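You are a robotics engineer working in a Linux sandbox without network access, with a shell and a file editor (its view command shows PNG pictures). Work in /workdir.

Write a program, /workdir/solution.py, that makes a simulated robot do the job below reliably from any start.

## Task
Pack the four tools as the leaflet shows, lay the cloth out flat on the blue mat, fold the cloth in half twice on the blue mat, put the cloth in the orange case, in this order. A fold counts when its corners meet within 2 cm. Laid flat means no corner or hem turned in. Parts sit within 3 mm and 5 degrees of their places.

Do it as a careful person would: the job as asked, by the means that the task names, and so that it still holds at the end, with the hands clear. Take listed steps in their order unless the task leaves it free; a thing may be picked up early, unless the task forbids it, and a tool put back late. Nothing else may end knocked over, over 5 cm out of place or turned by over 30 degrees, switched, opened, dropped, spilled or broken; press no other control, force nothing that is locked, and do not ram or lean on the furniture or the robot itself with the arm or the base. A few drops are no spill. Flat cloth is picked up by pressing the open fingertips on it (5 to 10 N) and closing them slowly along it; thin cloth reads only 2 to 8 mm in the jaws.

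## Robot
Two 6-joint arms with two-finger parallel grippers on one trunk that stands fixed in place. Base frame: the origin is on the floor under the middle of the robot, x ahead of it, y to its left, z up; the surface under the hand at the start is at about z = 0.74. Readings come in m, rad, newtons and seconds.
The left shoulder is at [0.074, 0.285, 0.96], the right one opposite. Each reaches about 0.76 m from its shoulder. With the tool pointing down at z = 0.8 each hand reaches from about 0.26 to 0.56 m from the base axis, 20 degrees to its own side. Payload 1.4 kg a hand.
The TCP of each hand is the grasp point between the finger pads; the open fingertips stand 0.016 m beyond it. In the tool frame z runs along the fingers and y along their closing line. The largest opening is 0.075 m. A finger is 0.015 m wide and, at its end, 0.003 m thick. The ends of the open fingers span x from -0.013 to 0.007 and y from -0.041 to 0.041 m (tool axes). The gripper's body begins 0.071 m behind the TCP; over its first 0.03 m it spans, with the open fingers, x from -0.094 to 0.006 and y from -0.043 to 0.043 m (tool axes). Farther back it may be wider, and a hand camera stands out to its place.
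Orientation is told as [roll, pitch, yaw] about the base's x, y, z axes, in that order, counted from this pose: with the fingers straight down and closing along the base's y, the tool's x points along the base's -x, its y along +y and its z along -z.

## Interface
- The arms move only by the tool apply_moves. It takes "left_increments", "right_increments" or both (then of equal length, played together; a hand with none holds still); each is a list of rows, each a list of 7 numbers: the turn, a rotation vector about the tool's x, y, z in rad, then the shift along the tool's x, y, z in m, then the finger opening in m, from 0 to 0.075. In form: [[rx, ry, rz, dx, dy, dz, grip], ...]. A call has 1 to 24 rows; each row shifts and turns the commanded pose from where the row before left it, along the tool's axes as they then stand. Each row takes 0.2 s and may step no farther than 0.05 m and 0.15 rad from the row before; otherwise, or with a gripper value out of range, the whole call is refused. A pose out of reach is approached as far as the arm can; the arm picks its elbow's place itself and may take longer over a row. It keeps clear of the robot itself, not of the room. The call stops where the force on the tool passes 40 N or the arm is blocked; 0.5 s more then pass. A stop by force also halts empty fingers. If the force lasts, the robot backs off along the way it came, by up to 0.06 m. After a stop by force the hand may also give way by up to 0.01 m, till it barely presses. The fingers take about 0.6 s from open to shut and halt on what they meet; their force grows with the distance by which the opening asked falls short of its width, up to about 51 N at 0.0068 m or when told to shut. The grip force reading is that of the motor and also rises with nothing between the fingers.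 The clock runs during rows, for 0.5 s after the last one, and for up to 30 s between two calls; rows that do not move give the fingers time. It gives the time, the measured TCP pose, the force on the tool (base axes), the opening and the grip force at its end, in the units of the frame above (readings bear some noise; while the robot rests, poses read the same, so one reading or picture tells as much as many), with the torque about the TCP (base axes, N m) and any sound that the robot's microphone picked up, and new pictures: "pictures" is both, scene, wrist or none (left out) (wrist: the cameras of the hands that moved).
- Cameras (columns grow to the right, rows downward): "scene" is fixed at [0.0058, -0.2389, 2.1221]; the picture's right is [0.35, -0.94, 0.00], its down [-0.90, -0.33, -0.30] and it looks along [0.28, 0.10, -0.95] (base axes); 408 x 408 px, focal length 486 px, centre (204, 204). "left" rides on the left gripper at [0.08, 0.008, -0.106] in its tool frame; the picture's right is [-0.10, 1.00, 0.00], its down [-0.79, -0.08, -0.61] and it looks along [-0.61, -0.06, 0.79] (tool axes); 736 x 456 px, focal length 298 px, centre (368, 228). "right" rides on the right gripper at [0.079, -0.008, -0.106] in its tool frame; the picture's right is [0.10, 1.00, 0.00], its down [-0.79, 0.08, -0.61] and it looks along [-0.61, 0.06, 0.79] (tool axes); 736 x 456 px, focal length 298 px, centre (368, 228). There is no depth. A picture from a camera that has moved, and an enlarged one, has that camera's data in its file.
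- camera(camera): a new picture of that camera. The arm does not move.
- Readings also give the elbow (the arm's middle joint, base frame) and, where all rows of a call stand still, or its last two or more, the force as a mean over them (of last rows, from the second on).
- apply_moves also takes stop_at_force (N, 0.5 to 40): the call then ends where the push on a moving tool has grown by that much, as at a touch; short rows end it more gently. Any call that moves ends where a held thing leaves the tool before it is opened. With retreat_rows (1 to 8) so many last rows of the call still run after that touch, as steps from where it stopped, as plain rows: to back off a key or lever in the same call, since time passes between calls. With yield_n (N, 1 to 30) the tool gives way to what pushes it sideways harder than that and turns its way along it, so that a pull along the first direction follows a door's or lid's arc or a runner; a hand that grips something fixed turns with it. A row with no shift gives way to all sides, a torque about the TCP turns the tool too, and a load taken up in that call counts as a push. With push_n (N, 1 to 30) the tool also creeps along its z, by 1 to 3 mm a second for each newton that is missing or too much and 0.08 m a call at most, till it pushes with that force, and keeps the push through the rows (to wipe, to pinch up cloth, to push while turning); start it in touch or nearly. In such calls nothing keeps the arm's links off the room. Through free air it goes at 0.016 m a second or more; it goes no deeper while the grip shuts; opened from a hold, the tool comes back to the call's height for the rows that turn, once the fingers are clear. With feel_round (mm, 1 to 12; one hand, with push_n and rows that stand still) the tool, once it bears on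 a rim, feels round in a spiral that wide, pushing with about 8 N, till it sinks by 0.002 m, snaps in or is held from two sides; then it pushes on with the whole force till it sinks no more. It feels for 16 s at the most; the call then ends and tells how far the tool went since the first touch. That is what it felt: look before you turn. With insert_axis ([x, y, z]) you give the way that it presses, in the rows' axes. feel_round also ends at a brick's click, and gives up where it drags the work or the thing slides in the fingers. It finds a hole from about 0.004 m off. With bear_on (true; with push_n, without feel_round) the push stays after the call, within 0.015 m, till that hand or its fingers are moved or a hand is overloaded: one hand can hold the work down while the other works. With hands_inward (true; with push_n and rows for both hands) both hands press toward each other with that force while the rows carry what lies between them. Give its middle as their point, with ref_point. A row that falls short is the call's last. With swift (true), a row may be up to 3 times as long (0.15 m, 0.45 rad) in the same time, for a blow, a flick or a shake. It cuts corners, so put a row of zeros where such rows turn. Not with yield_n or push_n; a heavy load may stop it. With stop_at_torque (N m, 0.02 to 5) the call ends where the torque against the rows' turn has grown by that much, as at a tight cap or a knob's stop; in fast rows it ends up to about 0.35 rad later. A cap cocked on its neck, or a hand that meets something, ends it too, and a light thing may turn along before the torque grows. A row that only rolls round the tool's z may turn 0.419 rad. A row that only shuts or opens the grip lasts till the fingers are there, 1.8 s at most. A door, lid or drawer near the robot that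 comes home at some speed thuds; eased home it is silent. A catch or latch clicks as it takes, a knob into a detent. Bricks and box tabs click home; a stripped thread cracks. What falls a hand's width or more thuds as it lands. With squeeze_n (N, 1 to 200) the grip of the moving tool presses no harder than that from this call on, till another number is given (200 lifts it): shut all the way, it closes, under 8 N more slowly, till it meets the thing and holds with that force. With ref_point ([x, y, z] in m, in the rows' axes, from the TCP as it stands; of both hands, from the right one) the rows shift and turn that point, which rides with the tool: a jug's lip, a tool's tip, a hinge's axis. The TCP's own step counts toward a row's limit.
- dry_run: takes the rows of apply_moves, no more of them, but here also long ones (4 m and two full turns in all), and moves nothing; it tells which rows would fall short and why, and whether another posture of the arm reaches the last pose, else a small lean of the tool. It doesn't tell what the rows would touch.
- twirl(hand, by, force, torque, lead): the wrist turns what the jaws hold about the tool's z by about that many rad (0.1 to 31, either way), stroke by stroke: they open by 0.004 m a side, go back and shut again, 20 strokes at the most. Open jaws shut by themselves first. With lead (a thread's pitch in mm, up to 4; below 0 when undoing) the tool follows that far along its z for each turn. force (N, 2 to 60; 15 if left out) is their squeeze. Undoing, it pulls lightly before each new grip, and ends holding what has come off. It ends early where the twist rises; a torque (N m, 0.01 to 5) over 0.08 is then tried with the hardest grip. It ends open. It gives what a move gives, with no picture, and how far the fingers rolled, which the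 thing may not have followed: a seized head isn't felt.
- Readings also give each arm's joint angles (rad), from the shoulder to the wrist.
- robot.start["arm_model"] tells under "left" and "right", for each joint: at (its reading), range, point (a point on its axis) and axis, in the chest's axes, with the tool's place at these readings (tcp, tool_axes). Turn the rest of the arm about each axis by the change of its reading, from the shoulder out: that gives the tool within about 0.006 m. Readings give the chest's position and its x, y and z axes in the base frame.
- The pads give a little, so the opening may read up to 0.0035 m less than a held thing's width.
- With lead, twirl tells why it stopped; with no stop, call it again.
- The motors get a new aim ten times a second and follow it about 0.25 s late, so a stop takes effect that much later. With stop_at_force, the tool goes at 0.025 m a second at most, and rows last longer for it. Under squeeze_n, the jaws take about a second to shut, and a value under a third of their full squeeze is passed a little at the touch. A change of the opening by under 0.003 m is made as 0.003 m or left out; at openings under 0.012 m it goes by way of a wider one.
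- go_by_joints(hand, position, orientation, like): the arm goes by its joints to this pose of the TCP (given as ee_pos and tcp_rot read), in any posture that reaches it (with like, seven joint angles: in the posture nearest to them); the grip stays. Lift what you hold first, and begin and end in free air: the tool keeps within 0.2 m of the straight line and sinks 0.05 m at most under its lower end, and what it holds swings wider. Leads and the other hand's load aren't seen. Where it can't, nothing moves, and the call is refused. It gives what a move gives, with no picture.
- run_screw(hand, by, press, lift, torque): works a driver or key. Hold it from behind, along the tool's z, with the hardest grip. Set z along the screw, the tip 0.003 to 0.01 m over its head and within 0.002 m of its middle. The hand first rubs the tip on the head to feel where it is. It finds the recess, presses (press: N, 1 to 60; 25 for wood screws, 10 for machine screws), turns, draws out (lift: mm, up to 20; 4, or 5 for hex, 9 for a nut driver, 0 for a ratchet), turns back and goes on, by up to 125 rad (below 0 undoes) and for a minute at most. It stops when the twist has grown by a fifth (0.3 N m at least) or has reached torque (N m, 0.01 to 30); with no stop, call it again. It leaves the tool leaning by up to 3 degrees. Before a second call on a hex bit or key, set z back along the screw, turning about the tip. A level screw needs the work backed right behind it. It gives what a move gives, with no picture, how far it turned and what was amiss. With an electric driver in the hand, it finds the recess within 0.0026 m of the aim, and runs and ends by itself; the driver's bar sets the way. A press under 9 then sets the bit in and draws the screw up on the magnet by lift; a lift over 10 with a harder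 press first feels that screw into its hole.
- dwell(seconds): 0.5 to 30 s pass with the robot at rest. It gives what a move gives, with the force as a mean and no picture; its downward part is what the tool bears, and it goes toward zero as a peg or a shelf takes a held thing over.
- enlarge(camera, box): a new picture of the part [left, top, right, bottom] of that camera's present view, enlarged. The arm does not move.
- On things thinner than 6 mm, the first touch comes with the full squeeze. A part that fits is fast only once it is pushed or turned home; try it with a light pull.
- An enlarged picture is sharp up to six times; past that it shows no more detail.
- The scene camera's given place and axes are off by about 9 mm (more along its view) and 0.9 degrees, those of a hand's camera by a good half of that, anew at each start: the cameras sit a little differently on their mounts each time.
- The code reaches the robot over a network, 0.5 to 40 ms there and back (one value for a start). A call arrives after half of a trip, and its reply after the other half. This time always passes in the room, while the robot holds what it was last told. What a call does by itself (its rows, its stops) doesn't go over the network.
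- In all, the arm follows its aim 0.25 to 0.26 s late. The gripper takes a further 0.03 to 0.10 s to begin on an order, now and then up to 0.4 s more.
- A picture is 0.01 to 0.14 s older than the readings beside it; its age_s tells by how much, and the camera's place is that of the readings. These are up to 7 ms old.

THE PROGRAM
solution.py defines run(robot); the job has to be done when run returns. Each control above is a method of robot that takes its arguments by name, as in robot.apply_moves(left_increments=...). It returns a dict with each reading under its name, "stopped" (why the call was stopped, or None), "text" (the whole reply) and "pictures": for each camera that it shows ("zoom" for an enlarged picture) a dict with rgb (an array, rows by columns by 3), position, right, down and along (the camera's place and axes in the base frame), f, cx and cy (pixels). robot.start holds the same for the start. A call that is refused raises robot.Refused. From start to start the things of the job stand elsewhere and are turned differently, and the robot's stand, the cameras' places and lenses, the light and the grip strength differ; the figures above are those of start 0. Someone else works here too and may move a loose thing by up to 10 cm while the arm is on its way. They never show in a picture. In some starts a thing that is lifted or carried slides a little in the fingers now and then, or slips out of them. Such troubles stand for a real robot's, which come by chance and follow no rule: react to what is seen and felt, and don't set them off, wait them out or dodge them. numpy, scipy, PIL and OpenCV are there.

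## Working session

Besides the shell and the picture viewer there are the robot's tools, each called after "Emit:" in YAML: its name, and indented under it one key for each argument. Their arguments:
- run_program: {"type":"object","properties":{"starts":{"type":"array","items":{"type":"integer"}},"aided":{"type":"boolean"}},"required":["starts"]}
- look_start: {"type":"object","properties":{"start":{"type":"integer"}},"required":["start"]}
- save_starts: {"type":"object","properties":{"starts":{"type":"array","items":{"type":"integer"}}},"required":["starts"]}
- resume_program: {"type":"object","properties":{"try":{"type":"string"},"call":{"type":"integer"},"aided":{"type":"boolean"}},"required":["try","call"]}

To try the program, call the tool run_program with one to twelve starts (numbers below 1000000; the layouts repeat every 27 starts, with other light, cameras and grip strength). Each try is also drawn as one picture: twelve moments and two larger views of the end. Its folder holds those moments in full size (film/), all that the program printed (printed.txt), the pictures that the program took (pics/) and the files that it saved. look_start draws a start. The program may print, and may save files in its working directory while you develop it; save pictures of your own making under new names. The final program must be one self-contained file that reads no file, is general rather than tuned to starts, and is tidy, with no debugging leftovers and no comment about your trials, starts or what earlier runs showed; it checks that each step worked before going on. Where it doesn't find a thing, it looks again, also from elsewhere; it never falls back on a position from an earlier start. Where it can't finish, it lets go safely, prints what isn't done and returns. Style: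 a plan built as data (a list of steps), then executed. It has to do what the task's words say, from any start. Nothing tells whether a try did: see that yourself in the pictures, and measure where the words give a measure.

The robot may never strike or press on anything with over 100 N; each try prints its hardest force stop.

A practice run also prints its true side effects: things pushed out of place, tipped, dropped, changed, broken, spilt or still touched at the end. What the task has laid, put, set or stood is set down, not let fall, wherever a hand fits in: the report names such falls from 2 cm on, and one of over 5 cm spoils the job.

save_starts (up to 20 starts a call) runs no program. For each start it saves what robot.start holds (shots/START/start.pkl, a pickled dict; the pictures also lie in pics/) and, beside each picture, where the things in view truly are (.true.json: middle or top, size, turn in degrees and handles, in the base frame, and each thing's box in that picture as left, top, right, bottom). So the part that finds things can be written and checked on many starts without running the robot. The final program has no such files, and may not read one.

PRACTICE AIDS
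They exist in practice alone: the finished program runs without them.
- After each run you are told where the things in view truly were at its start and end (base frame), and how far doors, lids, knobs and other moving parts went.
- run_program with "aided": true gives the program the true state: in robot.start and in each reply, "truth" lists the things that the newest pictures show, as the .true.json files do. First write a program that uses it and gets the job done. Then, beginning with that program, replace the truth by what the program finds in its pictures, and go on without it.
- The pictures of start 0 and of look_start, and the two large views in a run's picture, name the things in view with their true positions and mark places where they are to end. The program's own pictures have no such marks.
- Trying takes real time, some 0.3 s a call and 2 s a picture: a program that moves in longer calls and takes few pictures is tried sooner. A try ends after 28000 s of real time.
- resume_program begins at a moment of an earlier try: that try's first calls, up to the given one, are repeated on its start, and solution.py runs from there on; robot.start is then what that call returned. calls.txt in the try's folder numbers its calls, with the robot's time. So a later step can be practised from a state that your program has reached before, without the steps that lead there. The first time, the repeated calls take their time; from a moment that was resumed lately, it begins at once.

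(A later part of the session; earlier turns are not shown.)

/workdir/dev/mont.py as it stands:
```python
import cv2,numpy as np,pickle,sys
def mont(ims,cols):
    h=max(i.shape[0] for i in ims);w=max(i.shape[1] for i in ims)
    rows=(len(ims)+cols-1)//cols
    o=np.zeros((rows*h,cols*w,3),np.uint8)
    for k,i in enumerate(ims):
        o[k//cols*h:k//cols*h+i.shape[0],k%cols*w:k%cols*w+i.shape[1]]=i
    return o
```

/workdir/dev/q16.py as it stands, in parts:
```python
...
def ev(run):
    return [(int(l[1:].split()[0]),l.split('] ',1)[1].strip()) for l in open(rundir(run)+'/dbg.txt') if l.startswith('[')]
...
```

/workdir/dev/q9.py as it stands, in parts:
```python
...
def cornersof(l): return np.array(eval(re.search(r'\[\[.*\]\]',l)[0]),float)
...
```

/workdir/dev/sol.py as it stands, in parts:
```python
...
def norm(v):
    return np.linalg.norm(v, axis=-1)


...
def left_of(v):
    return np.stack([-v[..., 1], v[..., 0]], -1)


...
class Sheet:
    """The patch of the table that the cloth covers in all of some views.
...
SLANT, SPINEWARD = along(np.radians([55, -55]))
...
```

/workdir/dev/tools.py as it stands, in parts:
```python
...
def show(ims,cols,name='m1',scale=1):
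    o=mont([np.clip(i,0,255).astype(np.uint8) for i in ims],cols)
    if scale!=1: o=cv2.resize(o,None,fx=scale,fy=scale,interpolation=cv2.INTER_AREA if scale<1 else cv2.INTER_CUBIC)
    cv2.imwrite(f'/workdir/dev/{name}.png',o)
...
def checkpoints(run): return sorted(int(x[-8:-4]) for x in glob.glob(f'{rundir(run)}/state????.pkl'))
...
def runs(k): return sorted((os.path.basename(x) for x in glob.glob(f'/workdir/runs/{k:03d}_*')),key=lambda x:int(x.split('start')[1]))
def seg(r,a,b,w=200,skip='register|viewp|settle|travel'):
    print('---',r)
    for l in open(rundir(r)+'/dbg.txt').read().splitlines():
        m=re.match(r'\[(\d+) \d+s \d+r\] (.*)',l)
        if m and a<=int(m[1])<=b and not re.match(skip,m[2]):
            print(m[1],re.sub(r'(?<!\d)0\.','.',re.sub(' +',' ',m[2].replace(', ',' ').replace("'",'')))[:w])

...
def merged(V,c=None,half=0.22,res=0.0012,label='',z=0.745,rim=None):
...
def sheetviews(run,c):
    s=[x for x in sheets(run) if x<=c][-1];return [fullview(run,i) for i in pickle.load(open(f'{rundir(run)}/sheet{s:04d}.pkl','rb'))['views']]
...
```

Emit:
run_program:
  starts: [110,111,114,117,120,121,123,125,127,129,130,133]
  aided: true

```text
start 110: the program ran to its end; ended at 486 s after 262 calls; force stops 0; side effects: none; picture: runs/058_start110/film.png
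truly, at the start (base frame, m): screen spray middle [0.632, -0.193, 0.793], turned 69.0 degrees; module puller middle [0.444, -0.443, 0.772], turned 116.0 degrees; dusting brush middle [0.7, -0.346, 0.785], turned -54.0 degrees; pocket torch middle [0.633, -0.304, 0.782], turned 54.0 degrees; cloth middle [0.461, 0.434, 0.763], its own corners [[0.353, 0.464, 0.741], [0.417, 0.401, 0.74], [0.546, 0.362, 0.741], [0.45, 0.505, 0.741]], 22% lying open; blue mat top [0.41, 0.06, 0.742], turned -90.0 degrees; orange case top [0.338, -0.275, 0.744], turned -90.0 degrees; service case middle [0.375, -0.275, 0.758], turned -90.0 degrees; brush holder middle [0.57, -0.245, 0.749], turned -90.0 degrees
truly, at the end (base frame, m): screen spray middle [0.632, -0.193, 0.793], turned 69.0 degrees; module puller middle [0.444, -0.443, 0.772], turned 116.0 degrees; dusting brush middle [0.7, -0.346, 0.785], turned -54.0 degrees; pocket torch middle [0.633, -0.304, 0.782], turned 54.0 degrees; cloth middle [0.333, -0.275, 0.748], its own corners [[0.247, -0.205, 0.745], [0.263, -0.201, 0.745], [0.272, -0.21, 0.745], [0.251, -0.209, 0.747]], 27% lying open; blue mat top [0.41, 0.06, 0.742], turned -90.0 degrees; orange case top [0.338, -0.275, 0.744], turned -90.0 degrees; service case middle [0.375, -0.275, 0.758], turned -90.0 degrees; brush holder middle [0.57, -0.245, 0.749], turned -90.0 degrees; scrap tray middle [0.43, 0.645, 0.755], turned -90.0 degrees; case leaflet middle [0.773, -0.053, 0.873], turned -89.0 degrees
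All done.

start 111: the program ran to its end; ended at 505 s after 276 calls; force stops 0; side effects: none; picture: runs/058_start111/film.png
truly, at the start (base frame, m): screen spray middle [0.679, -0.375, 0.793], turned 37.0 degrees; module puller middle [0.414, -0.425, 0.772], turned -51.0 degrees; dusting brush middle [0.527, -0.386, 0.785], turned 127.0 degrees; pocket torch middle [0.65, -0.131, 0.782], turned -123.0 degrees; cloth middle [0.403, 0.462, 0.76], its own corners [[0.29, 0.493, 0.741], [0.358, 0.43, 0.741], [0.481, 0.433, 0.741], [0.425, 0.594, 0.751]], 25% lying open; blue mat top [0.36, 0.11, 0.742], turned -90.0 degrees; orange case top [0.288, -0.225, 0.744], turned -90.0 degrees; service case middle [0.325, -0.225, 0.758], turned -90.0 degrees; brush holder middle [0.52, -0.195, 0.749], turned -90.0 degrees; case leaflet middle [0.704, 0.135, 0.873], turned -89.0 degrees
truly, at the end (base frame, m): screen spray middle [0.679, -0.375, 0.793], turned 37.0 degrees; module puller middle [0.414, -0.425, 0.772], turned -51.0 degrees; dusting brush middle [0.527, -0.386, 0.785], turned 127.0 degrees; pocket torch middle [0.65, -0.131, 0.782], turned -123.0 degrees; cloth middle [0.274, -0.218, 0.748], its own corners [[0.205, -0.151, 0.745], [0.196, -0.145, 0.745], [0.195, -0.144, 0.749], [0.2, -0.148, 0.75]], 26% lying open; blue mat top [0.36, 0.11, 0.742], turned -90.0 degrees; orange case top [0.288, -0.225, 0.744], turned -90.0 degrees; service case middle [0.325, -0.225, 0.758], turned -90.0 degrees; brush holder middle [0.52, -0.195, 0.749], turned -90.0 degrees; scrap tray middle [0.38, 0.695, 0.755], turned -90.0 degrees
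All done.

start 114: the program ran to its end; ended at 594 s after 306 calls; force stops 0; side effects: none; picture: runs/058_start114/film.png
truly, at the start (base frame, m): screen spray middle [0.571, -0.488, 0.793], turned 163.0 degrees; module puller middle [0.749, -0.353, 0.772], turned -27.0 degrees; dusting brush middle [0.598, -0.424, 0.785], turned 156.0 degrees; pocket torch middle [0.376, -0.491, 0.782], turned 157.0 degrees; cloth middle [0.391, 0.401, 0.76], its own corners [[0.288, 0.435, 0.741], [0.347, 0.375, 0.741], [0.472, 0.389, 0.741], [0.39, 0.488, 0.741]], 22% lying open; blue mat top [0.41, 0.01, 0.742], turned -90.0 degrees; orange case top [0.338, -0.325, 0.744], turned -90.0 degrees; service case middle [0.375, -0.325, 0.758], turned -90.0 degrees; brush holder middle [0.57, -0.295, 0.749], turned -90.0 degrees
truly, at the end (base frame, m): screen spray middle [0.571, -0.488, 0.793], turned 163.0 degrees; module puller middle [0.749, -0.353, 0.772], turned -27.0 degrees; dusting brush middle [0.598, -0.424, 0.785], turned 156.0 degrees; pocket torch middle [0.376, -0.491, 0.782], turned 157.0 degrees; cloth middle [0.336, -0.329, 0.747], its own corners [[0.268, -0.252, 0.746], [0.27, -0.25, 0.746], [0.269, -0.25, 0.745], [0.269, -0.251, 0.756]], 26% lying open; blue mat top [0.41, 0.01, 0.742], turned -90.0 degrees; orange case top [0.338, -0.325, 0.744], turned -90.0 degrees; service case middle [0.375, -0.325, 0.758], turned -90.0 degrees; brush holder middle [0.57, -0.295, 0.749], turned -90.0 degrees; scrap tray middle [0.43, 0.595, 0.755], turned -90.0 degrees
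All done.

start 117: the program ran to its end; ended at 534 s after 263 calls; force stops 0; side effects: none; picture: runs/058_start117/film.png
truly, at the start (base frame, m): screen spray middle [0.582, -0.278, 0.793], turned 96.0 degrees; module puller middle [0.432, -0.398, 0.772], turned -124.0 degrees; dusting brush middle [0.714, -0.212, 0.785], turned -136.0 degrees; pocket torch middle [0.6, -0.184, 0.782], turned 84.0 degrees; cloth middle [0.367, 0.474, 0.759], its own corners [[0.238, 0.457, 0.745], [0.309, 0.434, 0.741], [0.449, 0.408, 0.741], [0.386, 0.531, 0.763]], 28% lying open; blue mat top [0.36, 0.11, 0.742], turned -90.0 degrees; orange case top [0.288, -0.225, 0.744], turned -90.0 degrees; service case middle [0.325, -0.225, 0.758], turned -90.0 degrees; brush holder middle [0.52, -0.195, 0.749], turned -90.0 degrees; case leaflet middle [0.701, 0.152, 0.873], turned -91.0 degrees
truly, at the end (base frame, m): screen spray middle [0.582, -0.278, 0.793], turned 96.0 degrees; module puller middle [0.432, -0.398, 0.772], turned -124.0 degrees; dusting brush middle [0.714, -0.212, 0.785], turned -136.0 degrees; pocket torch middle [0.6, -0.184, 0.782], turned 84.0 degrees; cloth middle [0.277, -0.229, 0.748], its own corners [[0.196, -0.16, 0.746], [0.202, -0.157, 0.746], [0.206, -0.16, 0.747], [0.203, -0.161, 0.745]], 24% lying open; blue mat top [0.36, 0.11, 0.742], turned -90.0 degrees; orange case top [0.288, -0.225, 0.744], turned -90.0 degrees; service case middle [0.325, -0.225, 0.758], turned -90.0 degrees; brush holder middle [0.52, -0.195, 0.749], turned -90.0 degrees; scrap tray middle [0.38, 0.695, 0.755], turned -90.0 degrees
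All done.

start 120: the program ran to its end; ended at 534 s after 270 calls; force stops 1, the hardest at 40 N; side effects: none; picture: runs/058_start120/film.png
truly, at the start (base frame, m): screen spray middle [0.61, -0.463, 0.793], turned -37.0 degrees; module puller middle [0.695, -0.345, 0.772], turned 145.0 degrees; dusting brush middle [0.587, -0.3, 0.785], turned -177.0 degrees; pocket torch middle [0.545, -0.362, 0.782], turned 134.0 degrees; cloth middle [0.421, 0.413, 0.76], its own corners [[0.311, 0.414, 0.741], [0.374, 0.382, 0.741], [0.491, 0.346, 0.742], [0.475, 0.528, 0.743]], 23% lying open; blue mat top [0.36, 0.06, 0.742], turned -90.0 degrees; orange case top [0.288, -0.275, 0.744], turned -90.0 degrees; service case middle [0.325, -0.275, 0.758], turned -90.0 degrees; brush holder middle [0.52, -0.245, 0.749], turned -90.0 degrees; case leaflet middle [0.702, 0.046, 0.873], turned -83.0 degrees
truly, at the end (base frame, m): screen spray middle [0.61, -0.463, 0.793], turned -37.0 degrees; module puller middle [0.695, -0.345, 0.772], turned 145.0 degrees; dusting brush middle [0.587, -0.3, 0.785], turned -177.0 degrees; pocket torch middle [0.545, -0.362, 0.782], turned 134.0 degrees; cloth middle [0.271, -0.283, 0.749], its own corners [[0.21, -0.219, 0.745], [0.192, -0.218, 0.759], [0.185, -0.214, 0.752], [0.198, -0.217, 0.745]], 26% lying open; blue mat top [0.36, 0.06, 0.742], turned -90.0 degrees; orange case top [0.288, -0.275, 0.744], turned -90.0 degrees; service case middle [0.325, -0.275, 0.758], turned -90.0 degrees; brush holder middle [0.52, -0.245, 0.749], turned -90.0 degrees; scrap tray middle [0.38, 0.645, 0.755], turned -90.0 degrees
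All done.

start 121: the program ran to its end; ended at 511 s after 290 calls; force stops 0; side effects: none; picture: runs/058_start121/film.png
truly, at the start (base frame, m): screen spray middle [0.717, -0.465, 0.793], turned -5.0 degrees; module puller middle [0.717, -0.384, 0.772], turned -145.0 degrees; dusting brush middle [0.627, -0.166, 0.786], turned 14.0 degrees; pocket torch middle [0.471, -0.486, 0.782], turned 123.0 degrees; cloth middle [0.379, 0.335, 0.762], its own corners [[0.296, 0.416, 0.745], [0.313, 0.333, 0.741], [0.425, 0.234, 0.741], [0.428, 0.415, 0.741]], 24% lying open; blue mat top [0.41, 0.01, 0.742], turned -90.0 degrees; orange case top [0.338, -0.325, 0.744], turned -90.0 degrees; service case middle [0.375, -0.325, 0.758], turned -90.0 degrees; brush holder middle [0.57, -0.295, 0.749], turned -90.0 degrees
truly, at the end (base frame, m): screen spray middle [0.717, -0.465, 0.793], turned -5.0 degrees; module puller middle [0.717, -0.384, 0.772], turned -145.0 degrees; dusting brush middle [0.627, -0.166, 0.786], turned 14.0 degrees; pocket torch middle [0.471, -0.486, 0.782], turned 123.0 degrees; cloth middle [0.472, 0.046, 0.75], its own corners [[0.305, -0.039, 0.743], [0.59, -0.099, 0.752], [0.455, 0.15, 0.743], [0.426, 0.145, 0.75]], 57% lying open; blue mat top [0.41, 0.01, 0.742], turned -90.0 degrees; orange case top [0.338, -0.325, 0.744], turned -90.0 degrees; brush holder middle [0.57, -0.295, 0.749], turned -90.0 degrees; case leaflet middle [0.768, -0.059, 0.873], turned -88.0 degrees; service case middle [0.375, -0.325, 0.758], turned -90.0 degrees; scrap tray middle [0.43, 0.595, 0.755], turned -90.0 degrees
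Could not fold the cloth again: the cloth slipped out of the fingers.
EXC _Time('time') [89, 2617, 2341, 2706]

start 123: the program ran to its end; ended at 483 s after 234 calls; force stops 0; side effects: none; picture: runs/058_start123/film.png
truly, at the start (base frame, m): screen spray middle [0.414, -0.522, 0.793], turned 106.0 degrees; module puller middle [0.717, -0.384, 0.772], turned 157.0 degrees; dusting brush middle [0.506, -0.399, 0.785], turned -156.0 degrees; pocket torch middle [0.511, -0.227, 0.782], turned -91.0 degrees; cloth middle [0.39, 0.369, 0.76], its own corners [[0.28, 0.369, 0.748], [0.345, 0.346, 0.741], [0.482, 0.304, 0.741], [0.431, 0.493, 0.741]], 24% lying open; blue mat top [0.36, 0.01, 0.742], turned -90.0 degrees; orange case top [0.288, -0.325, 0.744], turned -90.0 degrees; service case middle [0.325, -0.325, 0.758], turned -90.0 degrees; brush holder middle [0.52, -0.295, 0.749], turned -90.0 degrees; case leaflet middle [0.697, -0.016, 0.873], turned -93.0 degrees
truly, at the end (base frame, m): screen spray middle [0.414, -0.522, 0.793], turned 106.0 degrees; module puller middle [0.717, -0.384, 0.772], turned 157.0 degrees; dusting brush middle [0.506, -0.399, 0.785], turned -156.0 degrees; pocket torch middle [0.511, -0.227, 0.782], turned -91.0 degrees; cloth middle [0.376, 0.028, 0.746], its own corners [[0.3, 0.168, 0.743], [0.483, 0.17, 0.743], [0.533, -0.103, 0.749], [0.255, -0.125, 0.742]], 83% lying open; blue mat top [0.36, 0.01, 0.742], turned -90.0 degrees; orange case top [0.288, -0.325, 0.744], turned -90.0 degrees; service case middle [0.325, -0.325, 0.758], turned -90.0 degrees; brush holder middle [0.52, -0.295, 0.749], turned -90.0 degrees; case leaflet middle [0.697, -0.016, 0.873], turned -93.0 degrees
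EXC _Time('time') [89, 2617, 2341, 2706]

start 125: the program ran to its end; ended at 378 s after 203 calls; force stops 0; side effects: none; picture: runs/058_start125/film.png
truly, at the start (base frame, m): screen spray middle [0.67, -0.183, 0.793], turned -32.0 degrees; module puller middle [0.637, -0.461, 0.772], turned 11.0 degrees; dusting brush middle [0.514, -0.168, 0.785], turned -16.0 degrees; pocket torch middle [0.54, -0.485, 0.782], turned 21.0 degrees; cloth middle [0.296, 0.383, 0.759], its own corners [[0.181, 0.414, 0.745], [0.226, 0.362, 0.742], [0.376, 0.317, 0.741], [0.405, 0.48, 0.741]], 27% lying open; blue mat top [0.36, 0.06, 0.742], turned -90.0 degrees; orange case top [0.288, -0.275, 0.744], turned -90.0 degrees; service case middle [0.325, -0.275, 0.758], turned -90.0 degrees; brush holder middle [0.52, -0.245, 0.749], turned -90.0 degrees
truly, at the end (base frame, m): screen spray middle [0.67, -0.183, 0.793], turned -32.0 degrees; module puller middle [0.637, -0.461, 0.772], turned 11.0 degrees; dusting brush middle [0.514, -0.168, 0.785], turned -16.0 degrees; pocket torch middle [0.54, -0.485, 0.782], turned 21.0 degrees; cloth middle [0.283, -0.276, 0.749], its own corners [[0.222, -0.197, 0.748], [0.225, -0.2, 0.745], [0.202, -0.195, 0.745], [0.219, -0.196, 0.747]], 25% lying open; blue mat top [0.36, 0.06, 0.742], turned -90.0 degrees; orange case top [0.288, -0.275, 0.744], turned -90.0 degrees; service case middle [0.325, -0.275, 0.758], turned -90.0 degrees; scrap tray middle [0.38, 0.645, 0.755], turned -90.0 degrees; brush holder middle [0.52, -0.245, 0.749], turned -90.0 degrees
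All done.

start 127: the program ran to its end; ended at 471 s after 268 calls; force stops 0; side effects: none; picture: runs/058_start127/film.png
truly, at the start (base frame, m): screen spray middle [0.516, -0.313, 0.793], turned 119.0 degrees; module puller middle [0.67, -0.451, 0.772], turned 154.0 degrees; dusting brush middle [0.628, -0.616, 0.785], turned -130.0 degrees; pocket torch middle [0.621, -0.359, 0.782], turned -44.0 degrees; cloth middle [0.374, 0.294, 0.762], its own corners [[0.271, 0.285, 0.75], [0.329, 0.274, 0.741], [0.466, 0.254, 0.741], [0.373, 0.389, 0.741]], 21% lying open; blue mat top [0.36, -0.09, 0.742], turned -90.0 degrees; orange case top [0.288, -0.425, 0.744], turned -90.0 degrees; service case middle [0.325, -0.425, 0.758], turned -90.0 degrees; brush holder middle [0.52, -0.395, 0.749], turned -90.0 degrees
truly, at the end (base frame, m): screen spray middle [0.516, -0.313, 0.793], turned 119.0 degrees; module puller middle [0.67, -0.451, 0.772], turned 154.0 degrees; dusting brush middle [0.628, -0.616, 0.785], turned -130.0 degrees; pocket torch middle [0.621, -0.359, 0.782], turned -44.0 degrees; cloth middle [0.393, -0.027, 0.744], its own corners [[0.556, 0.126, 0.741], [0.26, 0.109, 0.744], [0.23, -0.181, 0.743], [0.545, -0.184, 0.752]], 98% lying open; blue mat top [0.36, -0.09, 0.742], turned -90.0 degrees; orange case top [0.288, -0.425, 0.744], turned -90.0 degrees; case leaflet middle [0.707, -0.083, 0.873], turned -90.0 degrees; brush holder middle [0.52, -0.395, 0.749], turned -90.0 degrees; service case middle [0.325, -0.425, 0.758], turned -90.0 degrees; scrap tray middle [0.38, 0.495, 0.755], turned -90.0 degrees
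EXC _Time('time') [89, 2617, 2341, 2706]

start 129: the program ran to its end; ended at 626 s after 345 calls; force stops 0; side effects: none; picture: runs/058_start129/film.png
truly, at the start (base frame, m): screen spray middle [0.677, -0.191, 0.793], turned -82.0 degrees; module puller middle [0.771, -0.362, 0.772], turned -9.0 degrees; dusting brush middle [0.511, -0.464, 0.785], turned 25.0 degrees; pocket torch middle [0.724, -0.267, 0.782], turned -36.0 degrees; cloth middle [0.405, 0.409, 0.759], its own corners [[0.278, 0.442, 0.745], [0.349, 0.39, 0.741], [0.469, 0.353, 0.741], [0.425, 0.484, 0.752]], 26% lying open; blue mat top [0.46, 0.06, 0.742], turned -90.0 degrees; orange case top [0.388, -0.275, 0.744], turned -90.0 degrees; service case middle [0.425, -0.275, 0.758], turned -90.0 degrees; brush holder middle [0.62, -0.245, 0.749], turned -90.0 degrees
truly, at the end (base frame, m): screen spray middle [0.677, -0.191, 0.793], turned -82.0 degrees; module puller middle [0.771, -0.362, 0.772], turned -9.0 degrees; dusting brush middle [0.511, -0.464, 0.785], turned 25.0 degrees; pocket torch middle [0.724, -0.267, 0.782], turned -36.0 degrees; cloth middle [0.389, -0.271, 0.747], its own corners [[0.316, -0.191, 0.748], [0.318, -0.192, 0.747], [0.32, -0.199, 0.745], [0.321, -0.197, 0.764]], 26% lying open; blue mat top [0.46, 0.06, 0.742], turned -90.0 degrees; orange case top [0.388, -0.275, 0.744], turned -90.0 degrees; service case middle [0.425, -0.275, 0.758], turned -90.0 degrees; brush holder middle [0.62, -0.245, 0.749], turned -90.0 degrees; scrap tray middle [0.48, 0.645, 0.755], turned -90.0 degrees
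All done.

start 130: the program ran to its end; ended at 650 s after 348 calls; force stops 0; side effects: none; picture: runs/058_start130/film.png
truly, at the start (base frame, m): screen spray middle [0.535, -0.602, 0.793], turned 158.0 degrees; module puller middle [0.628, -0.546, 0.772], turned -159.0 degrees; dusting brush middle [0.564, -0.457, 0.785], turned 24.0 degrees; pocket torch middle [0.606, -0.399, 0.782], turned 109.0 degrees; cloth middle [0.333, 0.251, 0.763], its own corners [[0.256, 0.331, 0.742], [0.29, 0.271, 0.74], [0.358, 0.16, 0.742], [0.368, 0.308, 0.741]], 18% lying open; blue mat top [0.36, -0.09, 0.742], turned -90.0 degrees; orange case top [0.288, -0.425, 0.744], turned -90.0 degrees; service case middle [0.325, -0.425, 0.758], turned -90.0 degrees; brush holder middle [0.52, -0.395, 0.749], turned -90.0 degrees
truly, at the end (base frame, m): screen spray middle [0.535, -0.602, 0.793], turned 158.0 degrees; module puller middle [0.628, -0.546, 0.772], turned -159.0 degrees; dusting brush middle [0.564, -0.457, 0.785], turned 24.0 degrees; pocket torch middle [0.606, -0.399, 0.782], turned 109.0 degrees; cloth middle [0.282, -0.427, 0.748], its own corners [[0.208, -0.352, 0.753], [0.216, -0.355, 0.745], [0.212, -0.356, 0.748], [0.207, -0.348, 0.745]], 26% lying open; blue mat top [0.36, -0.09, 0.742], turned -90.0 degrees; orange case top [0.288, -0.425, 0.744], turned -90.0 degrees; service case middle [0.325, -0.425, 0.758], turned -90.0 degrees; scrap tray middle [0.38, 0.495, 0.755], turned -90.0 degrees; brush holder middle [0.52, -0.395, 0.749], turned -90.0 degrees
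All done.

start 133: the program ran to its end; ended at 507 s after 272 calls; force stops 0; side effects: none; picture: runs/058_start133/film.png
truly, at the start (base frame, m): screen spray middle [0.729, -0.4, 0.793], turned 149.0 degrees; module puller middle [0.536, -0.54, 0.772], turned 120.0 degrees; dusting brush middle [0.585, -0.384, 0.785], turned -17.0 degrees; pocket torch middle [0.596, -0.29, 0.782], turned 98.0 degrees; cloth middle [0.357, 0.32, 0.757], its own corners [[0.227, 0.315, 0.745], [0.3, 0.292, 0.74], [0.446, 0.263, 0.743], [0.423, 0.455, 0.741]], 33% lying open; blue mat top [0.36, -0.04, 0.742], turned -90.0 degrees; orange case top [0.288, -0.375, 0.744], turned -90.0 degrees; service case middle [0.325, -0.375, 0.758], turned -90.0 degrees; brush holder middle [0.52, -0.345, 0.749], turned -90.0 degrees; case leaflet middle [0.689, -0.037, 0.873], turned -91.0 degrees
truly, at the end (base frame, m): screen spray middle [0.729, -0.4, 0.793], turned 149.0 degrees; module puller middle [0.536, -0.54, 0.772], turned 120.0 degrees; pocket torch middle [0.596, -0.29, 0.782], turned 98.0 degrees; cloth middle [0.416, -0.005, 0.744], its own corners [[0.557, -0.172, 0.744], [0.261, -0.144, 0.743], [0.267, 0.154, 0.743], [0.563, 0.139, 0.756]], 93% lying open; blue mat top [0.36, -0.04, 0.742], turned -90.0 degrees; orange case top [0.288, -0.375, 0.744], turned -90.0 degrees; case leaflet middle [0.689, -0.037, 0.873], turned -91.0 degrees; brush holder middle [0.52, -0.345, 0.749], turned -90.0 degrees; service case middle [0.325, -0.375, 0.758], turned -90.0 degrees
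EXC _Time('time') [89, 2617, 2341, 2706]
```

```bash
cd /workdir/dev; cat q16.py | head -30 | cut -c1-200; cat > q37.py <<'E'
from q16 import *
def variants(r):
    E=ev(r)
    for i,(n,l) in enumerate(E):
        if not l.startswith('cloth flat'): continue
        F=cornersof(l);far=F[:,0]>F[:,0].mean();left=F[:,1]>F[:,1].mean();idx=lambda f,s:int(np.flatnonzero((far==f)&(left==s))[0])
        order=[idx(True,False),idx(False,False),idx(False,True),idx(True,True)]
        face='AB'[int(sum(F[i,0]*F[(i+1)%4,1]-F[i,1]*F[(i+1)%4,0] for i in range(4))>0)]
        o=f'{r[:3]} {r[-3:]} {face} z{(F[order,2]-743).astype(int)}\n  1:';fold=1;v=''
        for _,x in E[i+1:]:
            if x.startswith(('cloth failed','cloth flat')): o+=' FAILED';break
            if x.startswith('variant'): v=x.split()[1]
            if x.startswith(('cloth laid','cloth once','cloth twice','cloth stowed')):
                C=cornersof(x)[order];tag=v if 'laid' in x else x[6:10]
                if fold==1:
                    o+=f' {tag} '+'/'.join('%d,%d'%(-(C[a]-C[b])[:2]@SLANT,(C[a]-C[b])[:2]@left_of(SLANT)) for a,b in((0,1),(3,2)))
                    if 'once' in x: fold=2;o+='\n  2:'
                else:
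                    w=SPINEWARD if 'stow' not in x else np.array([0,-1.]);d=C-C.mean(0)
                    o+=f' {tag} '+','.join('%d'%t for t in -d[:,:2]@w)+('|'+','.join('%d'%t for t in d[:,:2]@left_of(w)) if 'laid' not in x else '')+'(%d)'%max(norm((a-b)[:2]) for a in C for b in C)
                    if 'stow' in x: break
        print(o)
if __name__=='__main__':
  for k in sys.argv[1:]:
    for r in runs(int(k)): variants(r)
E
python q37.py 58;  python q31.py 58 | tr -d '\n' | sed 's/058 /\n/g' | cut -c1-700
```

```text
from q9 import *
def ev(run):
    return [(int(l[1:].split()[0]),l.split('] ',1)[1].strip()) for l in open(rundir(run)+'/dbg.txt') if l.startswith('[')]
SL=SLANT
if __name__=='__main__':
  for r in runs(int(sys.argv[1])):
    E=ev(r)
    for i,(n,l) in enumerate(E):
        if l!='FLAT': continue
        j=next((k for k in range(i,len(E)) if E[k][1].startswith(('cloth once','cloth failed'))),None)
        if j is None: continue
        C=cornersof(E[i+1][1]);pin=[x for _,x in E[i:j] if x.startswith('PINCH')]
        print(r[-3:],n,'flat z',(C[:,2]-743).astype(int).tolist(),'len',norm(np.roll(C,-1,0)-C).astype(int).tolist(),E[i-1][1][6:].split('] 0')[0][:70],[x for _,x in E[i:j] if x.startswith('shut')][0]
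        for _,x in E[i+2:j+1]:
            if x.startswith(('cloth laid','cloth once')):
                C=cornersof(x);u=C[:,:2]@left_of(SL);o=np.argsort(u);s=''
                for a,b in (o[:2],o[2:]):
                    a,b=(a,b) if C[a,:2]@SL<C[b,:2]@SL else (b,a);d=C[b]-C[a];s+=' | along %d across %d z %d %d'%(d[:2]@SL,d[:2]@left_of(SL),C[a,2]-743,C[b,2]-743)
                print('    ',x[6:10],s,E[j+2][1] if 'once' in x and j+2<len(E) else '')
058 110 A z[4 0 0 2]
  1: R -1,3/-2,3 O 0,2/-2,1 F 1,3/-1,1 R2 0,3/0,0 once 1,3/-1,1
  2: R 2,-8,3,2(33) O 0,-6,3,3(32) F 0,-6,1,3(34) R2 1,-8,2,4(36) twic 1,-8,2,3|5,17,-8,-15(35) stow 5,-3,-2,1|4,13,-7,-11(25)
058 111 B z[0 1 3 0]
  1: R -3,5/-2,4 O -2,6/-2,5 F 0,4/-2,3 R2 -1,6/-2,3 once 0,5/-2,3
  2: R 0,-5,4,1(17) O 0,-4,3,1(19) F 0,-4,2,1(18) R2 0,-4,1,3(13) twic 0,-4,2,2|-6,5,6,-5(13) stow 2,-4,-1,3|-3,6,1,-4(12)
058 114 A z[0 0 9 0]
  1: R -10,-3/-3,-4 O -14,-3/0,-3 F -8,-1/-4,-1 R2 -9,0/-4,0 once -9,0/-4,0
  2: R 0,-4,4,0(11) O 0,-4,4,0(10) F 0,-1,2,0(6) R2 0,0,2,-1(4) twic 0,0,1,-1|1,0,0,-2(4) stow 0,0,0,-1|1,0,0,-1(2)
058 117 B z[ 2  0  0 14]
  1: R -7,-4/0,2 O -9,-6/-1,1 F -9,-6/3,1 R2 -8,-5/2,0 once -6,-5/2,0
  2: R 0,-9,4,5(20) O 1,-9,3,4(16) F 1,-6,1,3(15) R2 1,-6,1,2(12) twic 2,-6,1,2|-6,0,6,0(13) stow 0,-1,0,2|-5,1,4,0(10)
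058 120 A z[ 0  7 13  3]
  1: R 0,2/1,6 O -1,2/5,3 F 0,5/4,5 R2 0,6/4,5 once 0,5/4,5
  2: R -7,-6,5,8(33) O -8,-3,6,6(27) F 0,-6,2,4(28) R2 0,-6,2,3(37) twic 0,-6,2,3|2,19,-5,-16(37) stow 0,-2,-1,3|1,13,-4,-11(25)
058 121 B z[8 0 0 0]
  1: R -7,-3/30,15 O -7,-4/38,12 F -4,-5/39,13 R2 -7,-5/40,10 once -7,-5/40,10
  2: FAILED
058 125 B z[ 0 11  0  0]
  1: R 3,-3/-3,0 O 2,-1/-6,3 F 2,-6/-2,0 R2 4,-6/0,-2 once 3,-7/0,-2
  2: R 0,-9,4,5(21) O -1,-9,5,4(24) F 0,-7,3,4(25) R2 1,-11,5,4(26) twic 1,-11,4,5|-15,5,8,1(25) stow 2,-3,0,1|-15,8,5,2(23)
058 129 A z[ 6  0 13  6]
  1: R -3,-2/0,0 O -2,0/1,5 F 0,0/1,6 R2 -1,1/0,6 once -1,1/0,6
  2: R 2,-6,1,2(9) O 3,-9,2,3(14) F 1,-5,1,1(8) R2 2,-6,1,3(10) twic 2,-6,1,3|-1,0,5,-3(10) stow 2,-4,-2,3|0,1,2,-2(8)
058 130 B z[12 12  2 10]
  1: R -1,-3/-1,1 O -5,-3/0,0 F -1,-2/-1,1 R2 -2,-3/-1,0 once -2,-3/0,0
  2: R -2,-8,5,5(15) O -3,-7,6,5(14) F -2,-7,5,3(13) R2 -3,-6,6,3(14) twic -3,-6,6,3|-2,0,5,-3(14) stow -3,-2,0,4|1,5,-2,-3(11)

110  OPEN a41 LAY a36 LAY a82 30/11 b6,1,16,19 | s-55x a86 30/1 b6,14,14,4 | IRON rT lT a85 35/4 b7,11,7,4 | s+55x a96 -1/7 b6,3,10,3 | IRON lT a97 2/2 b4,6,6,0 | s-42x a99 1/-2 b2,8,4,3 | s+34x a101 -2/-1 b3,3,1,2 FLAT
111  OPEN !a pose is out of the r a55 LAY !the cloth could not be a56 LAY a53 LAY a61 LAY a90 20/0 b2,5,11,9 | s-45x a95 9/-2 b14,4,4,11 | IRON rT lT a97 4/0 b0,1,5,7 | s+47x a99 -2/0 b1,0,3,4 FLAT
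114  OPEN a18 LAY a31 LAY a35 LAY a35 LAY a79 LAY a83 38/3 b1,16,10,22 | s+55x a91 8/6 b2,10,9,15 | IRON rT lT a98 4/-3 b0,7,6,9 | s+35x a99 0/0 b1,7,4,8 FLAT
117  OPEN a38 LAY a70 LAY a71 LAY a85 37/5 b6,5,6,9 | s-43x a89 23/4 b6,4,9,5 | IRON rT lT lT a95 8/3 b4,2,8,14 | s+41x a99 -1/2 b3,1,5,8 FLAT
120  OPEN a39 LAY a58 LAY a53 LAY a79 LAY a77 LAY a92 16/0 b11,10,1,22 | s-51x a97 1/0 b6,4,4,13 | IRON lT a99 1/-3 b0,4,5,7 | s+42x a101 -3/-1 b1,2,0,8 FLAT
121  OPEN a84 28/9 b6,2,5,34 | s-55x a96 3/2 b2,3,4,31 | IRON lT a96 3/2 b2,3,4,29 | s+41x a96 -1/7 b2,6,2,27 | IRON lT a99 -4/2 b0,7,2,25 | s-45x a100 -2/-1 b0,8,3,20 | IRON lT a100 -3/-1 b1,8,5,25 LAY a91 21/-2 b1,5,6,18 | s-50x a101 -1/-2 b0,6,3,14 | IRON lT a100 -1/-3 b3,6,3,12 | s+55x a101 -4/0 b1,4,0,7 FLAT
123  OPEN a47 LAY a29 LAY a38 LAY a28 OPEN a61 LAY a68 LAY a71 LAY
125  OPEN a80 25/26 b13,5,12,1 | s+55y a86 26/-1 b10,0,42,4 | s-55x a97 -3/5 b3,4,4,1 | s-35x a97 0/1 b8,6,3,1 | s+55x a100 -2/0 b6,0,1,1 FLAT
127  OPEN a57 LAY a81 17/33 b3,6,3,23 | s-55y a84 32/3 b14,9,2,19 | s+35x a89 1/21 b7,4,1,10 | s-55y a90 15/4 b17,8,13,5 LAY a84 43/-2 b3,3,5,4 | s+33x a93 19/-4 b9,2,4,10 | IRON rT lT a96 14/-4 b1,4,1,7 | s-40x a97 3/-1 b4,5,1,17 | IRON lT a97 4/-1 b4,5,6,15 | s+53x a101 -3/-2 b1,1,4,22 | IRON lT a100 1/-3 b1,2,1,22 LAY a92 19/0 b2,4,3,21 | s-55x a100 0/-2 b0,1,5,21 | IRON lT a100 0/-4 b3,2,4,20 | s+38x a101 -1/-3 b1,0,1,16 | IRON lT a99 1/-4 b2,2,5,26 | s+36x
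129  OPEN a50 LAY a85 23/25 b2,3,5,4 | s+45y a83 27/13 b3,2,30,4 | s+55x a92 -1/18 b13,1,26,4 | IRON rT lT a94 0/14 b10,0,9,1 | s+39y a90 5/13 b6,0,37,14 LAY !a pose is out of the r a86 0/31 b16,2,33,14 | s-55y a89 1/19 b45,3,9,3 | s+41y a90 6/7 b10,2,40,15 | IRON rT lT lT a89 -1/18 b10,3,42,14 LAY a87 25/3 b7,13,3,22 | s+55x a96 1/2 b5,1,2,25 | IRON lT a99 0/0 b3,3,2,9 FLAT
130  OPEN a21 LAY a38 LAY a50 LAY a37 LAY a58 LAY a86 26/0 b16,28,14,2 | s+27x a90 14/3 b12,22,11,2 | IRON rT rT lT lT a99 2/-3 b9,7,8,5 | s-54x a100 -4/-2 b14,6,12,2 | IRON rT lT a102 -4/-2 b1,8,6,0 | s+30x a101 -6/0 b2,7,7,1 FLAT
133  OPEN a60 LAY a66 LAY a73 LAY a68 LAY a81 24/29 b22,0,8,9 | s-55y a86 19/10 b26,4,2,8 | IRON rT rT lT a90 11/14 b13,1,0,6 | s+49y a94 13/-4 b7,2,14,26 | IRON rT lT lT a94 9/2 b8,2,5,10 | s-55x a99 -3/3 b12,1,7,5 | IRON rT a101 -4/-2 b15,1,7,4 LAY
```

```bash
cd /workdir/dev; cat > q38.py <<'E'
from q16 import *
from tools import *
ims=[]
for r in [f'{int(sys.argv[1]):03d}_start{s}' for s in sys.argv[2:]]:
    E=ev(r);C=checkpoints(r)
    for tag in ('cloth once','cloth twice'):
        n=next((int(n) for n,l in E if l.startswith(tag)),None)
        if n is None: continue
        c=min(C,key=lambda c:abs(c-n-0.5))
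        V=sheetviews(r,c);S=Sheet(V);h=0.2 if tag!='cloth twice' else 0.125
        ims.append(merged(V,c=S.middle,half=h,res=h/190,label=f'{r[-3:]} {tag[-5:]}')[:380,:380])
show(ims,4)
E
python q38.py 58 110 120 125 114; for s in 110 120 125 114; do python - <<E
from tools import *
from q16 import ev
r='058_start$s';E=ev(r);a=next(n for n,l in E if l.startswith('cloth once'));b=next(n for n,l in E if n>a and l.startswith('variant'))
seg(r,a,b+1,170,skip='register|viewp|settle|travel|line|pressed|checkp|variant|trimmed')
print([l for n,l in E if n>b and l.startswith('sides')][0])
E
done
```

```text
--- 058_start110
192 cloth once [[257 73 743] [504 -117 743] [508 -118 743] [257 71 743]] .51 .756
193 sides [149 312 140 310] [-2 0 -2 -4] [3 5 4 8] .506 [.421 .037]
193 plan [[53.0 31.0] [-125.0 18.0]] .0 .01
197 toe right [-4.2 -.3 -.8 . 2.3] [53. -5. .]
199 toe right [-3.8 -.2 .7 6.4 2.3] [53. -7. .]
201 toe right [-2.2 .1 1.9 . 2.4] [53. -7. .]
203 toe right [ 2.2 -.5 1.9 6.4 2.5] [52. -7. .]
203 cloth bared [[257 73 743] [504 -117 743] [507 -118 743] [259 70 743]] .51 .754
205 toe right [ 2.2 1.5 -3.3 5.6 -.7] [52. 30. .]
210 toe left [ 2.2 -4.2 -7.8 12.8 -2.5] [-125. 18. -1.]
212 toe left [ .6 -1.1 -7.7 . -2.6] [-125. 18. -1.]
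214 toe left [ .2 -1. -7. . -2.4] [-125. 18. -1.]
216 toe left [ .2 .7 -7.2 . -2.5] [-125. 18. -1.]
218 toe left [ 3. .8 -6.9 3.6 -2.2] [-125. 18. -1.]
219 shut {right: (.0027 [-1.0 -.0 -1.0]) left: (.0055 [-2.0 3.0 -2.0])}
221 beneath .43 [.0017 .0025]
221 cloth pinched [[266 60 743] [495 -98 743] [498 -91 744] [269 62 744]] .44 .782
223 cloth hung [[246 99 783] [246 113 779] [268 111 783] [238 109 787]] .09 .94
sides [141 154 151 150] [-4 -6  9 -2] [ 5 11  8  6] 0.255 [0.347 0.068]
--- 058_start120
207 cloth once [[472 -115 757] [215 62 751] [208 61 743] [468 -111 753]] .52 .757
208 sides [147 312 147 313] [-2 3 -2 -4] [ 3 3 4 10] .517 [.375 .037]
208 plan [[56.0 29.0] [-124.0 20.0]] .0 .01
212 toe right [-4.2 -2. 1.1 . 1. ] [56. -5. -.]
214 toe right [-1.4 -2.4 2.7 3.2 .7] [56. -6. -.]
216 toe right [ 1. -2.9 2.8 5.2 1.3] [56. -6. -.]
216 cloth bared [[471 -114 756] [216 61 752] [208 61 743] [468 -110 753]] .52 .756
218 toe right [ .2 -.7 -1.9 5.6 -1.3] [56. 28. -.]
223 toe left [ 2.2 -3.9 -2.5 . -1.3] [-124. 20. -.]
225 toe left [ 3. .6 -3.8 . -1.4] [-124. 20. -.]
226 shut {right: (.0048 [-1.0 .0 -1.0]) left: (.0078 [-2.0 1.0 -1.0])}
228 beneath .28 [.0019 .0022]
228 cloth pinched [[454 -93 754] [228 51 747] [219 48 743] [452 -94 753]] .43 .781
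230 cloth hung [[275 105 785] [231 121 786] [232 101 780] [259 101 785]] .07 .938
sides [145 132 167 151] [-3  3 -4 -1] [ 5  9 18  3] 0.262 [0.347 0.072]
--- 058_start125
138 cloth once [[216 68 743] [485 -92 757] [489 -99 744] [218 67 743]] .5 .766
139 sides [145 308 135 315] [-1 -3 -1 -3] [4 9 4 6] .497 [.41 .051]
139 plan [[59.0 29.0] [-117.0 17.0]] .0 .0
143 toe right [-3. -1. 1.1 . 1.7] [59. -5. .]
145 toe right [-6.2 -.5 1.2 . 1.5] [59. -5. -.]
147 toe right [ .2 -1.1 2.8 4.4 2.1] [58. -6. .]
149 toe right [ 1.8 -1.4 3.2 8. 1.6] [58. -6. .]
149 cloth bared [[218 66 743] [484 -90 757] [489 -99 745] [218 67 743]] .5 .766
151 toe right [ 2.2 -2.1 -2.1 . .8] [58. 27. -.]
156 toe left [ 7.8 -5.7 -4.5 . .9] [-118. 17. -.]
158 toe left [ 3.4 -.1 -4.3 . .6] [-118. 17. -.]
159 shut {right: (.0035 [2.0 2.0 .0]) left: (.0084 [-3.0 1.0 1.0])}
161 beneath .02 [.0081 .0035]
161 cloth pinched [[237 58 743] [474 -72 757] [473 -87 745] [234 52 743]] .44 .785
163 cloth hung [[235 122 782] [247 100 789] [224 96 779] [231 117 778]] .08 .941
sides [140 140 146 148] [-2  3  2 -5] [ 4  5 15  8] 0.239 [0.352 0.067]
--- 058_start114
240 cloth once [[248 49 743] [512 -126 744] [506 -133 743] [245 45 753]] .5 .761
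241 sides [139 314 139 313] [ 2 2 -1 -6] [ 2 10 3 10] .493 [.425 .022]
241 plan [[56.0 31.0] [-123.0 18.0]] .02 .01
245 toe right [-5.8 -1.5 2.7 . 1. ] [56. -5. -.]
247 toe right [-3.4 -1.1 4.5 3.2 1.1] [56. -6. .]
249 toe right [ 1.4 -1.9 4.6 3.2 .9] [56. -6. .]
249 cloth bared [[248 49 743] [512 -126 745] [500 -131 743] [248 41 753]] .5 .762
251 toe right [ .6 -1.4 .7 6. -.9] [56. 30. -.]
256 toe left [ 7. -2.7 -5.6 . .3] [-123. 18. -.]
258 toe left [ 5.4 -1.4 -5.9 . -.1] [-123. 18. -.]
260 toe left [ 1.4 -.8 -5.1 . .1] [-123. 18. -.]
261 shut {right: (.0041 [-.0 .0 -1.0]) left: (.0072 [-3.0 1.0 -.0])}
263 beneath .02 [.0019 .0038]
263 cloth pinched [[259 35 743] [492 -115 743] [494 -114 743] [259 37 753]] .45 .78
265 cloth hung [[232 75 781] [239 66 780] [240 66 781] [225 89 783]] .06 .938
sides [143 153 152 149] [-2  6  2 -3] [4 2 5 4] 0.244 [0.362 0.035]
```

View /workdir/dev/m1.png

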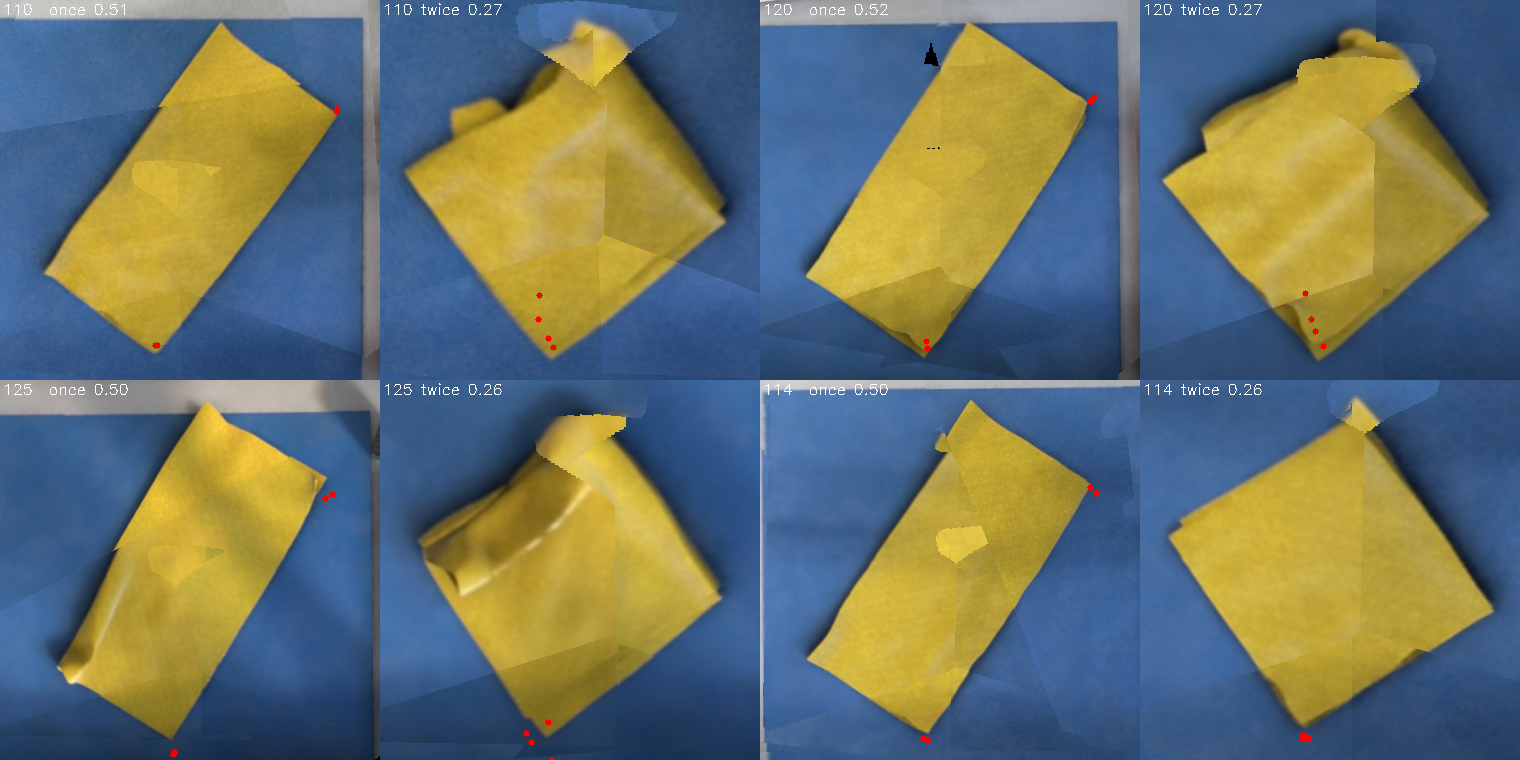

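```bash
cd /workdir/dev; cat > q39.py <<'E'
from q16 import *
def skew(r):
    E=ev(r)
    for i,(n,l) in enumerate(E):
        if not l.startswith('cloth flat'): continue
        F=cornersof(l);far=F[:,0]>F[:,0].mean();left=F[:,1]>F[:,1].mean();idx=lambda f,s:int(np.flatnonzero((far==f)&(left==s))[0])
        try: order=[idx(True,False),idx(False,False),idx(False,True),idx(True,True)]
        except: continue
        o={};fold=1
        for m,x in E[i+1:]:
            if x.startswith(('cloth failed','cloth flat')): break
            if x.startswith('cloth once'): fold=2
            if fold<2: continue
            if x.startswith('toe left'): o['toe']=x[9:]
            if x.startswith('shut'): o['shut']=re.sub(r"[' ]|\.0(?!\d)|right|left",'',x[5:])
            if x.startswith('beneath'): o['b']=x[8:];o['n']=m
            if x.startswith('cloth twice'):
                C=cornersof(x)[order];d=(C-C.mean(0))[:,:2]@left_of(SPINEWARD)
                print(r[:3],r[-3:],'S%+3d I%+3d'%((d[0]+d[1]-d[2]-d[3])/2,(d[1]+d[2]-d[0]-d[3])/2),re.sub(' +',' ',' '.join(map(str,o.values()))));break
for k in sys.argv[1:]:
    for r in runs(int(k)): skew(r)
E
python q39.py 48 49 50 51 52 53 54 55 56 58
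```

```text
048 110 S +6 I +2 {:(0.0055,[-2,2,-1])} 0.26 0.0019 190
048 111 S -7 I +0 {:(0.0048,[-1,-1,-1])} 0.49 0.0022 140
048 114 S-26 I -6 {:(0.0026,[0,1,0])} 0.22 0.0024 140
048 117 S+41 I+37 {:(0.0065,[2,0,-1])} 0.77 0.002 223
048 120 S+24 I-118 {:(0.0081,[-2,0,-1])} 0.8 0.0022 186
048 121 S +4 I+12 {:(0.0045,[-1,2,-1])} 0.29 0.0017 209
048 125 S+10 I +9 {:(0.0046,[1,-1,1])} 0.18 0.003 140
048 129 S +1 I +3 {:(0.007,[-1,1,-0])} 0.04 0.0022 220
048 130 S+67 I-158 {:(0.0096,[-4,3,-1])} 0.82 0.0093 245
049 201 S -4 I+12 {:(0.0066,[-5,3,-1])} 0.04 0.002 456
049 202 S+23 I+30 {:(0.0043,[-3,2,0])} 0.0 0.0014 521
049 205 S+17 I +4 {:(0.0032,[2,-0,0])} 0.11 0.0023 420
049 208 S+15 I +5 {:(0.0036,[1,0,0])} 0.28 0.0024 449
049 210 S-14 I +3 {:(0.0101,[0,1,0])} 0.38 0.0029 337
049 211 S -2 I+12 {:(0.0069,[-1,1,-1])} 0.13 0.0021 409
056 110 S +2 I +2 [ 5.4 1. 7.1 0. -1.1] [-123. 20. -1.] {:(0.0032,[-4,3,-1])} 0.38 [0.0027, 0.0036] 231
056 111 S +0 I+12 [ 2.6 0.3 -3.8 0. -0.5] [-125. 22. -0.] {:(0.0032,[-1,0,-2]),:(0.0017,[1,-1,-1])} 0.27 [0.0017, 0.0029] 279
056 114 S-17 I +0 [ 3.8 -0.3 -3.2 0. 0.2] [-122. 19. -0.] {:(0.0083,[-1,2,-1]),:(0.0078,[-0,0,0])} 0.15 [0.002, 0.0024] 153
056 117 S-18 I -3 [ 3. -1.2 -2.9 0. -1.5] [-125. 17. -0.] {:(0.0041,[-0,0,1]),:(0.0017,[4,-0,-1])} 0.0 [0.0017, 0.002] 234
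056 123 S -6 I +4 [ 2.6 -2.2 -3.6 11.2 -1. ] [-125. 21. -1.] {:(0.0083,[-1,0,-1]),:(0.0017,[-1,1,-1])} 0.0 [0.0017, 0.0026] 168
056 127 S +1 I+20 [ 2.2 -2.4 0.8 0. -0.1] [-123. 21. -1.] {:(0.0046,[-0,0,-0]),:(0.0066,[-1,2,0])} 0.0 [0.0018, 0.0018] 179
056 129 S +0 I +1 [ 3. 0.6 -14. 0. -0.5] [-124. 22. -0.] {:(0.0027,[-1,1,-1]),:(0.0075,[-3,2,-0])} 0.02 [0.0018, 0.0025] 229
056 130 S +7 I -1 [ 2.2 -2.1 -2.2 0. -1. ] [-124. 18. -1.] {:(0.0072,[-2,1,-0]),:(0.0063,[-3,2,-1])} 0.0 [0.0015, 0.0027] 239
058 110 S+23 I +9 [ 3. 0.8 -6.9 3.6 -2.2] [-125. 18. -1.] {:(0.0027,[-1,-0,-1]),:(0.0055,[-2,3,-2])} 0.43 [0.0017, 0.0025] 221
058 111 S -1 I+11 [ 2.2 0.8 0.9 0. -1. ] [-124. 21. -1.] {:(0.0088,[-1,0,-1]),:(0.0017,[-3,2,-1])} 0.43 [0.0017, 0.0023] 235
058 114 S +2 I +0 [ 1.4 -0.8 -5.1 0. 0.1] [-123. 18. -0.] {:(0.0041,[-0,0,-1]),:(0.0072,[-3,1,-0])} 0.02 [0.0019, 0.0038] 263
058 117 S -7 I +5 [ 3.4 -1.7 -3.5 0. -1.4] [-126. 19. -1.] {:(0.0075,[0,0,0]),:(0.0071,[5,-2,-1])} 0.24 [0.0017, 0.0024] 221
058 120 S+21 I+13 [ 3. 0.6 -3.8 0. -1.4] [-124. 20. -0.] {:(0.0048,[-1,0,-1]),:(0.0078,[-2,1,-1])} 0.28 [0.0019, 0.0022] 228
058 125 S -9 I+14 [ 3.4 -0.1 -4.3 0. 0.6] [-118. 17. -0.] {:(0.0035,[2,2,0]),:(0.0084,[-3,1,1])} 0.02 [0.0081, 0.0035] 161
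058 129 S -1 I +4 [ 3.4 0.8 -8.1 3.2 -0.6] [-123. 21. -0.] {:(0.003,[0,-0,-0]),:(0.0032,[-3,0,-1])} 0.23 [0.0025, 0.0027] 302
058 130 S -2 I +5 [ 1.8 1.1 -1.4 0. -1.4] [-124. 19. -1.] {:(0.0024,[-0,-0,-1]),:(0.0018,[-3,3,-1])} 0.0 [0.0018, 0.0024] 307
```

```bash
cd /workdir/dev; cat > q40.py <<'E'
from q16 import *
from tools import *
ims=[];W=int(sys.argv[2])
for s in sys.argv[3:]:
    s,first=(s.split(':')+['1'])[:2];r=f'{int(sys.argv[1]):03d}_start{s}';C=checkpoints(r)[int(first):int(first)+W];row=[]
    for c in C:
        V=sheetviews(r,c);row.append(merged(V,c=Sheet(V).middle,half=0.2,res=0.2/96,label=f'{s}@{c}')[:192,:192])
    ims+=row+[row[0]*0]*(W-len(row))
show(ims,W)
E
python q40.py 58 8 110 111 114 117 120 123 130 133
```

```text
(no output)
```

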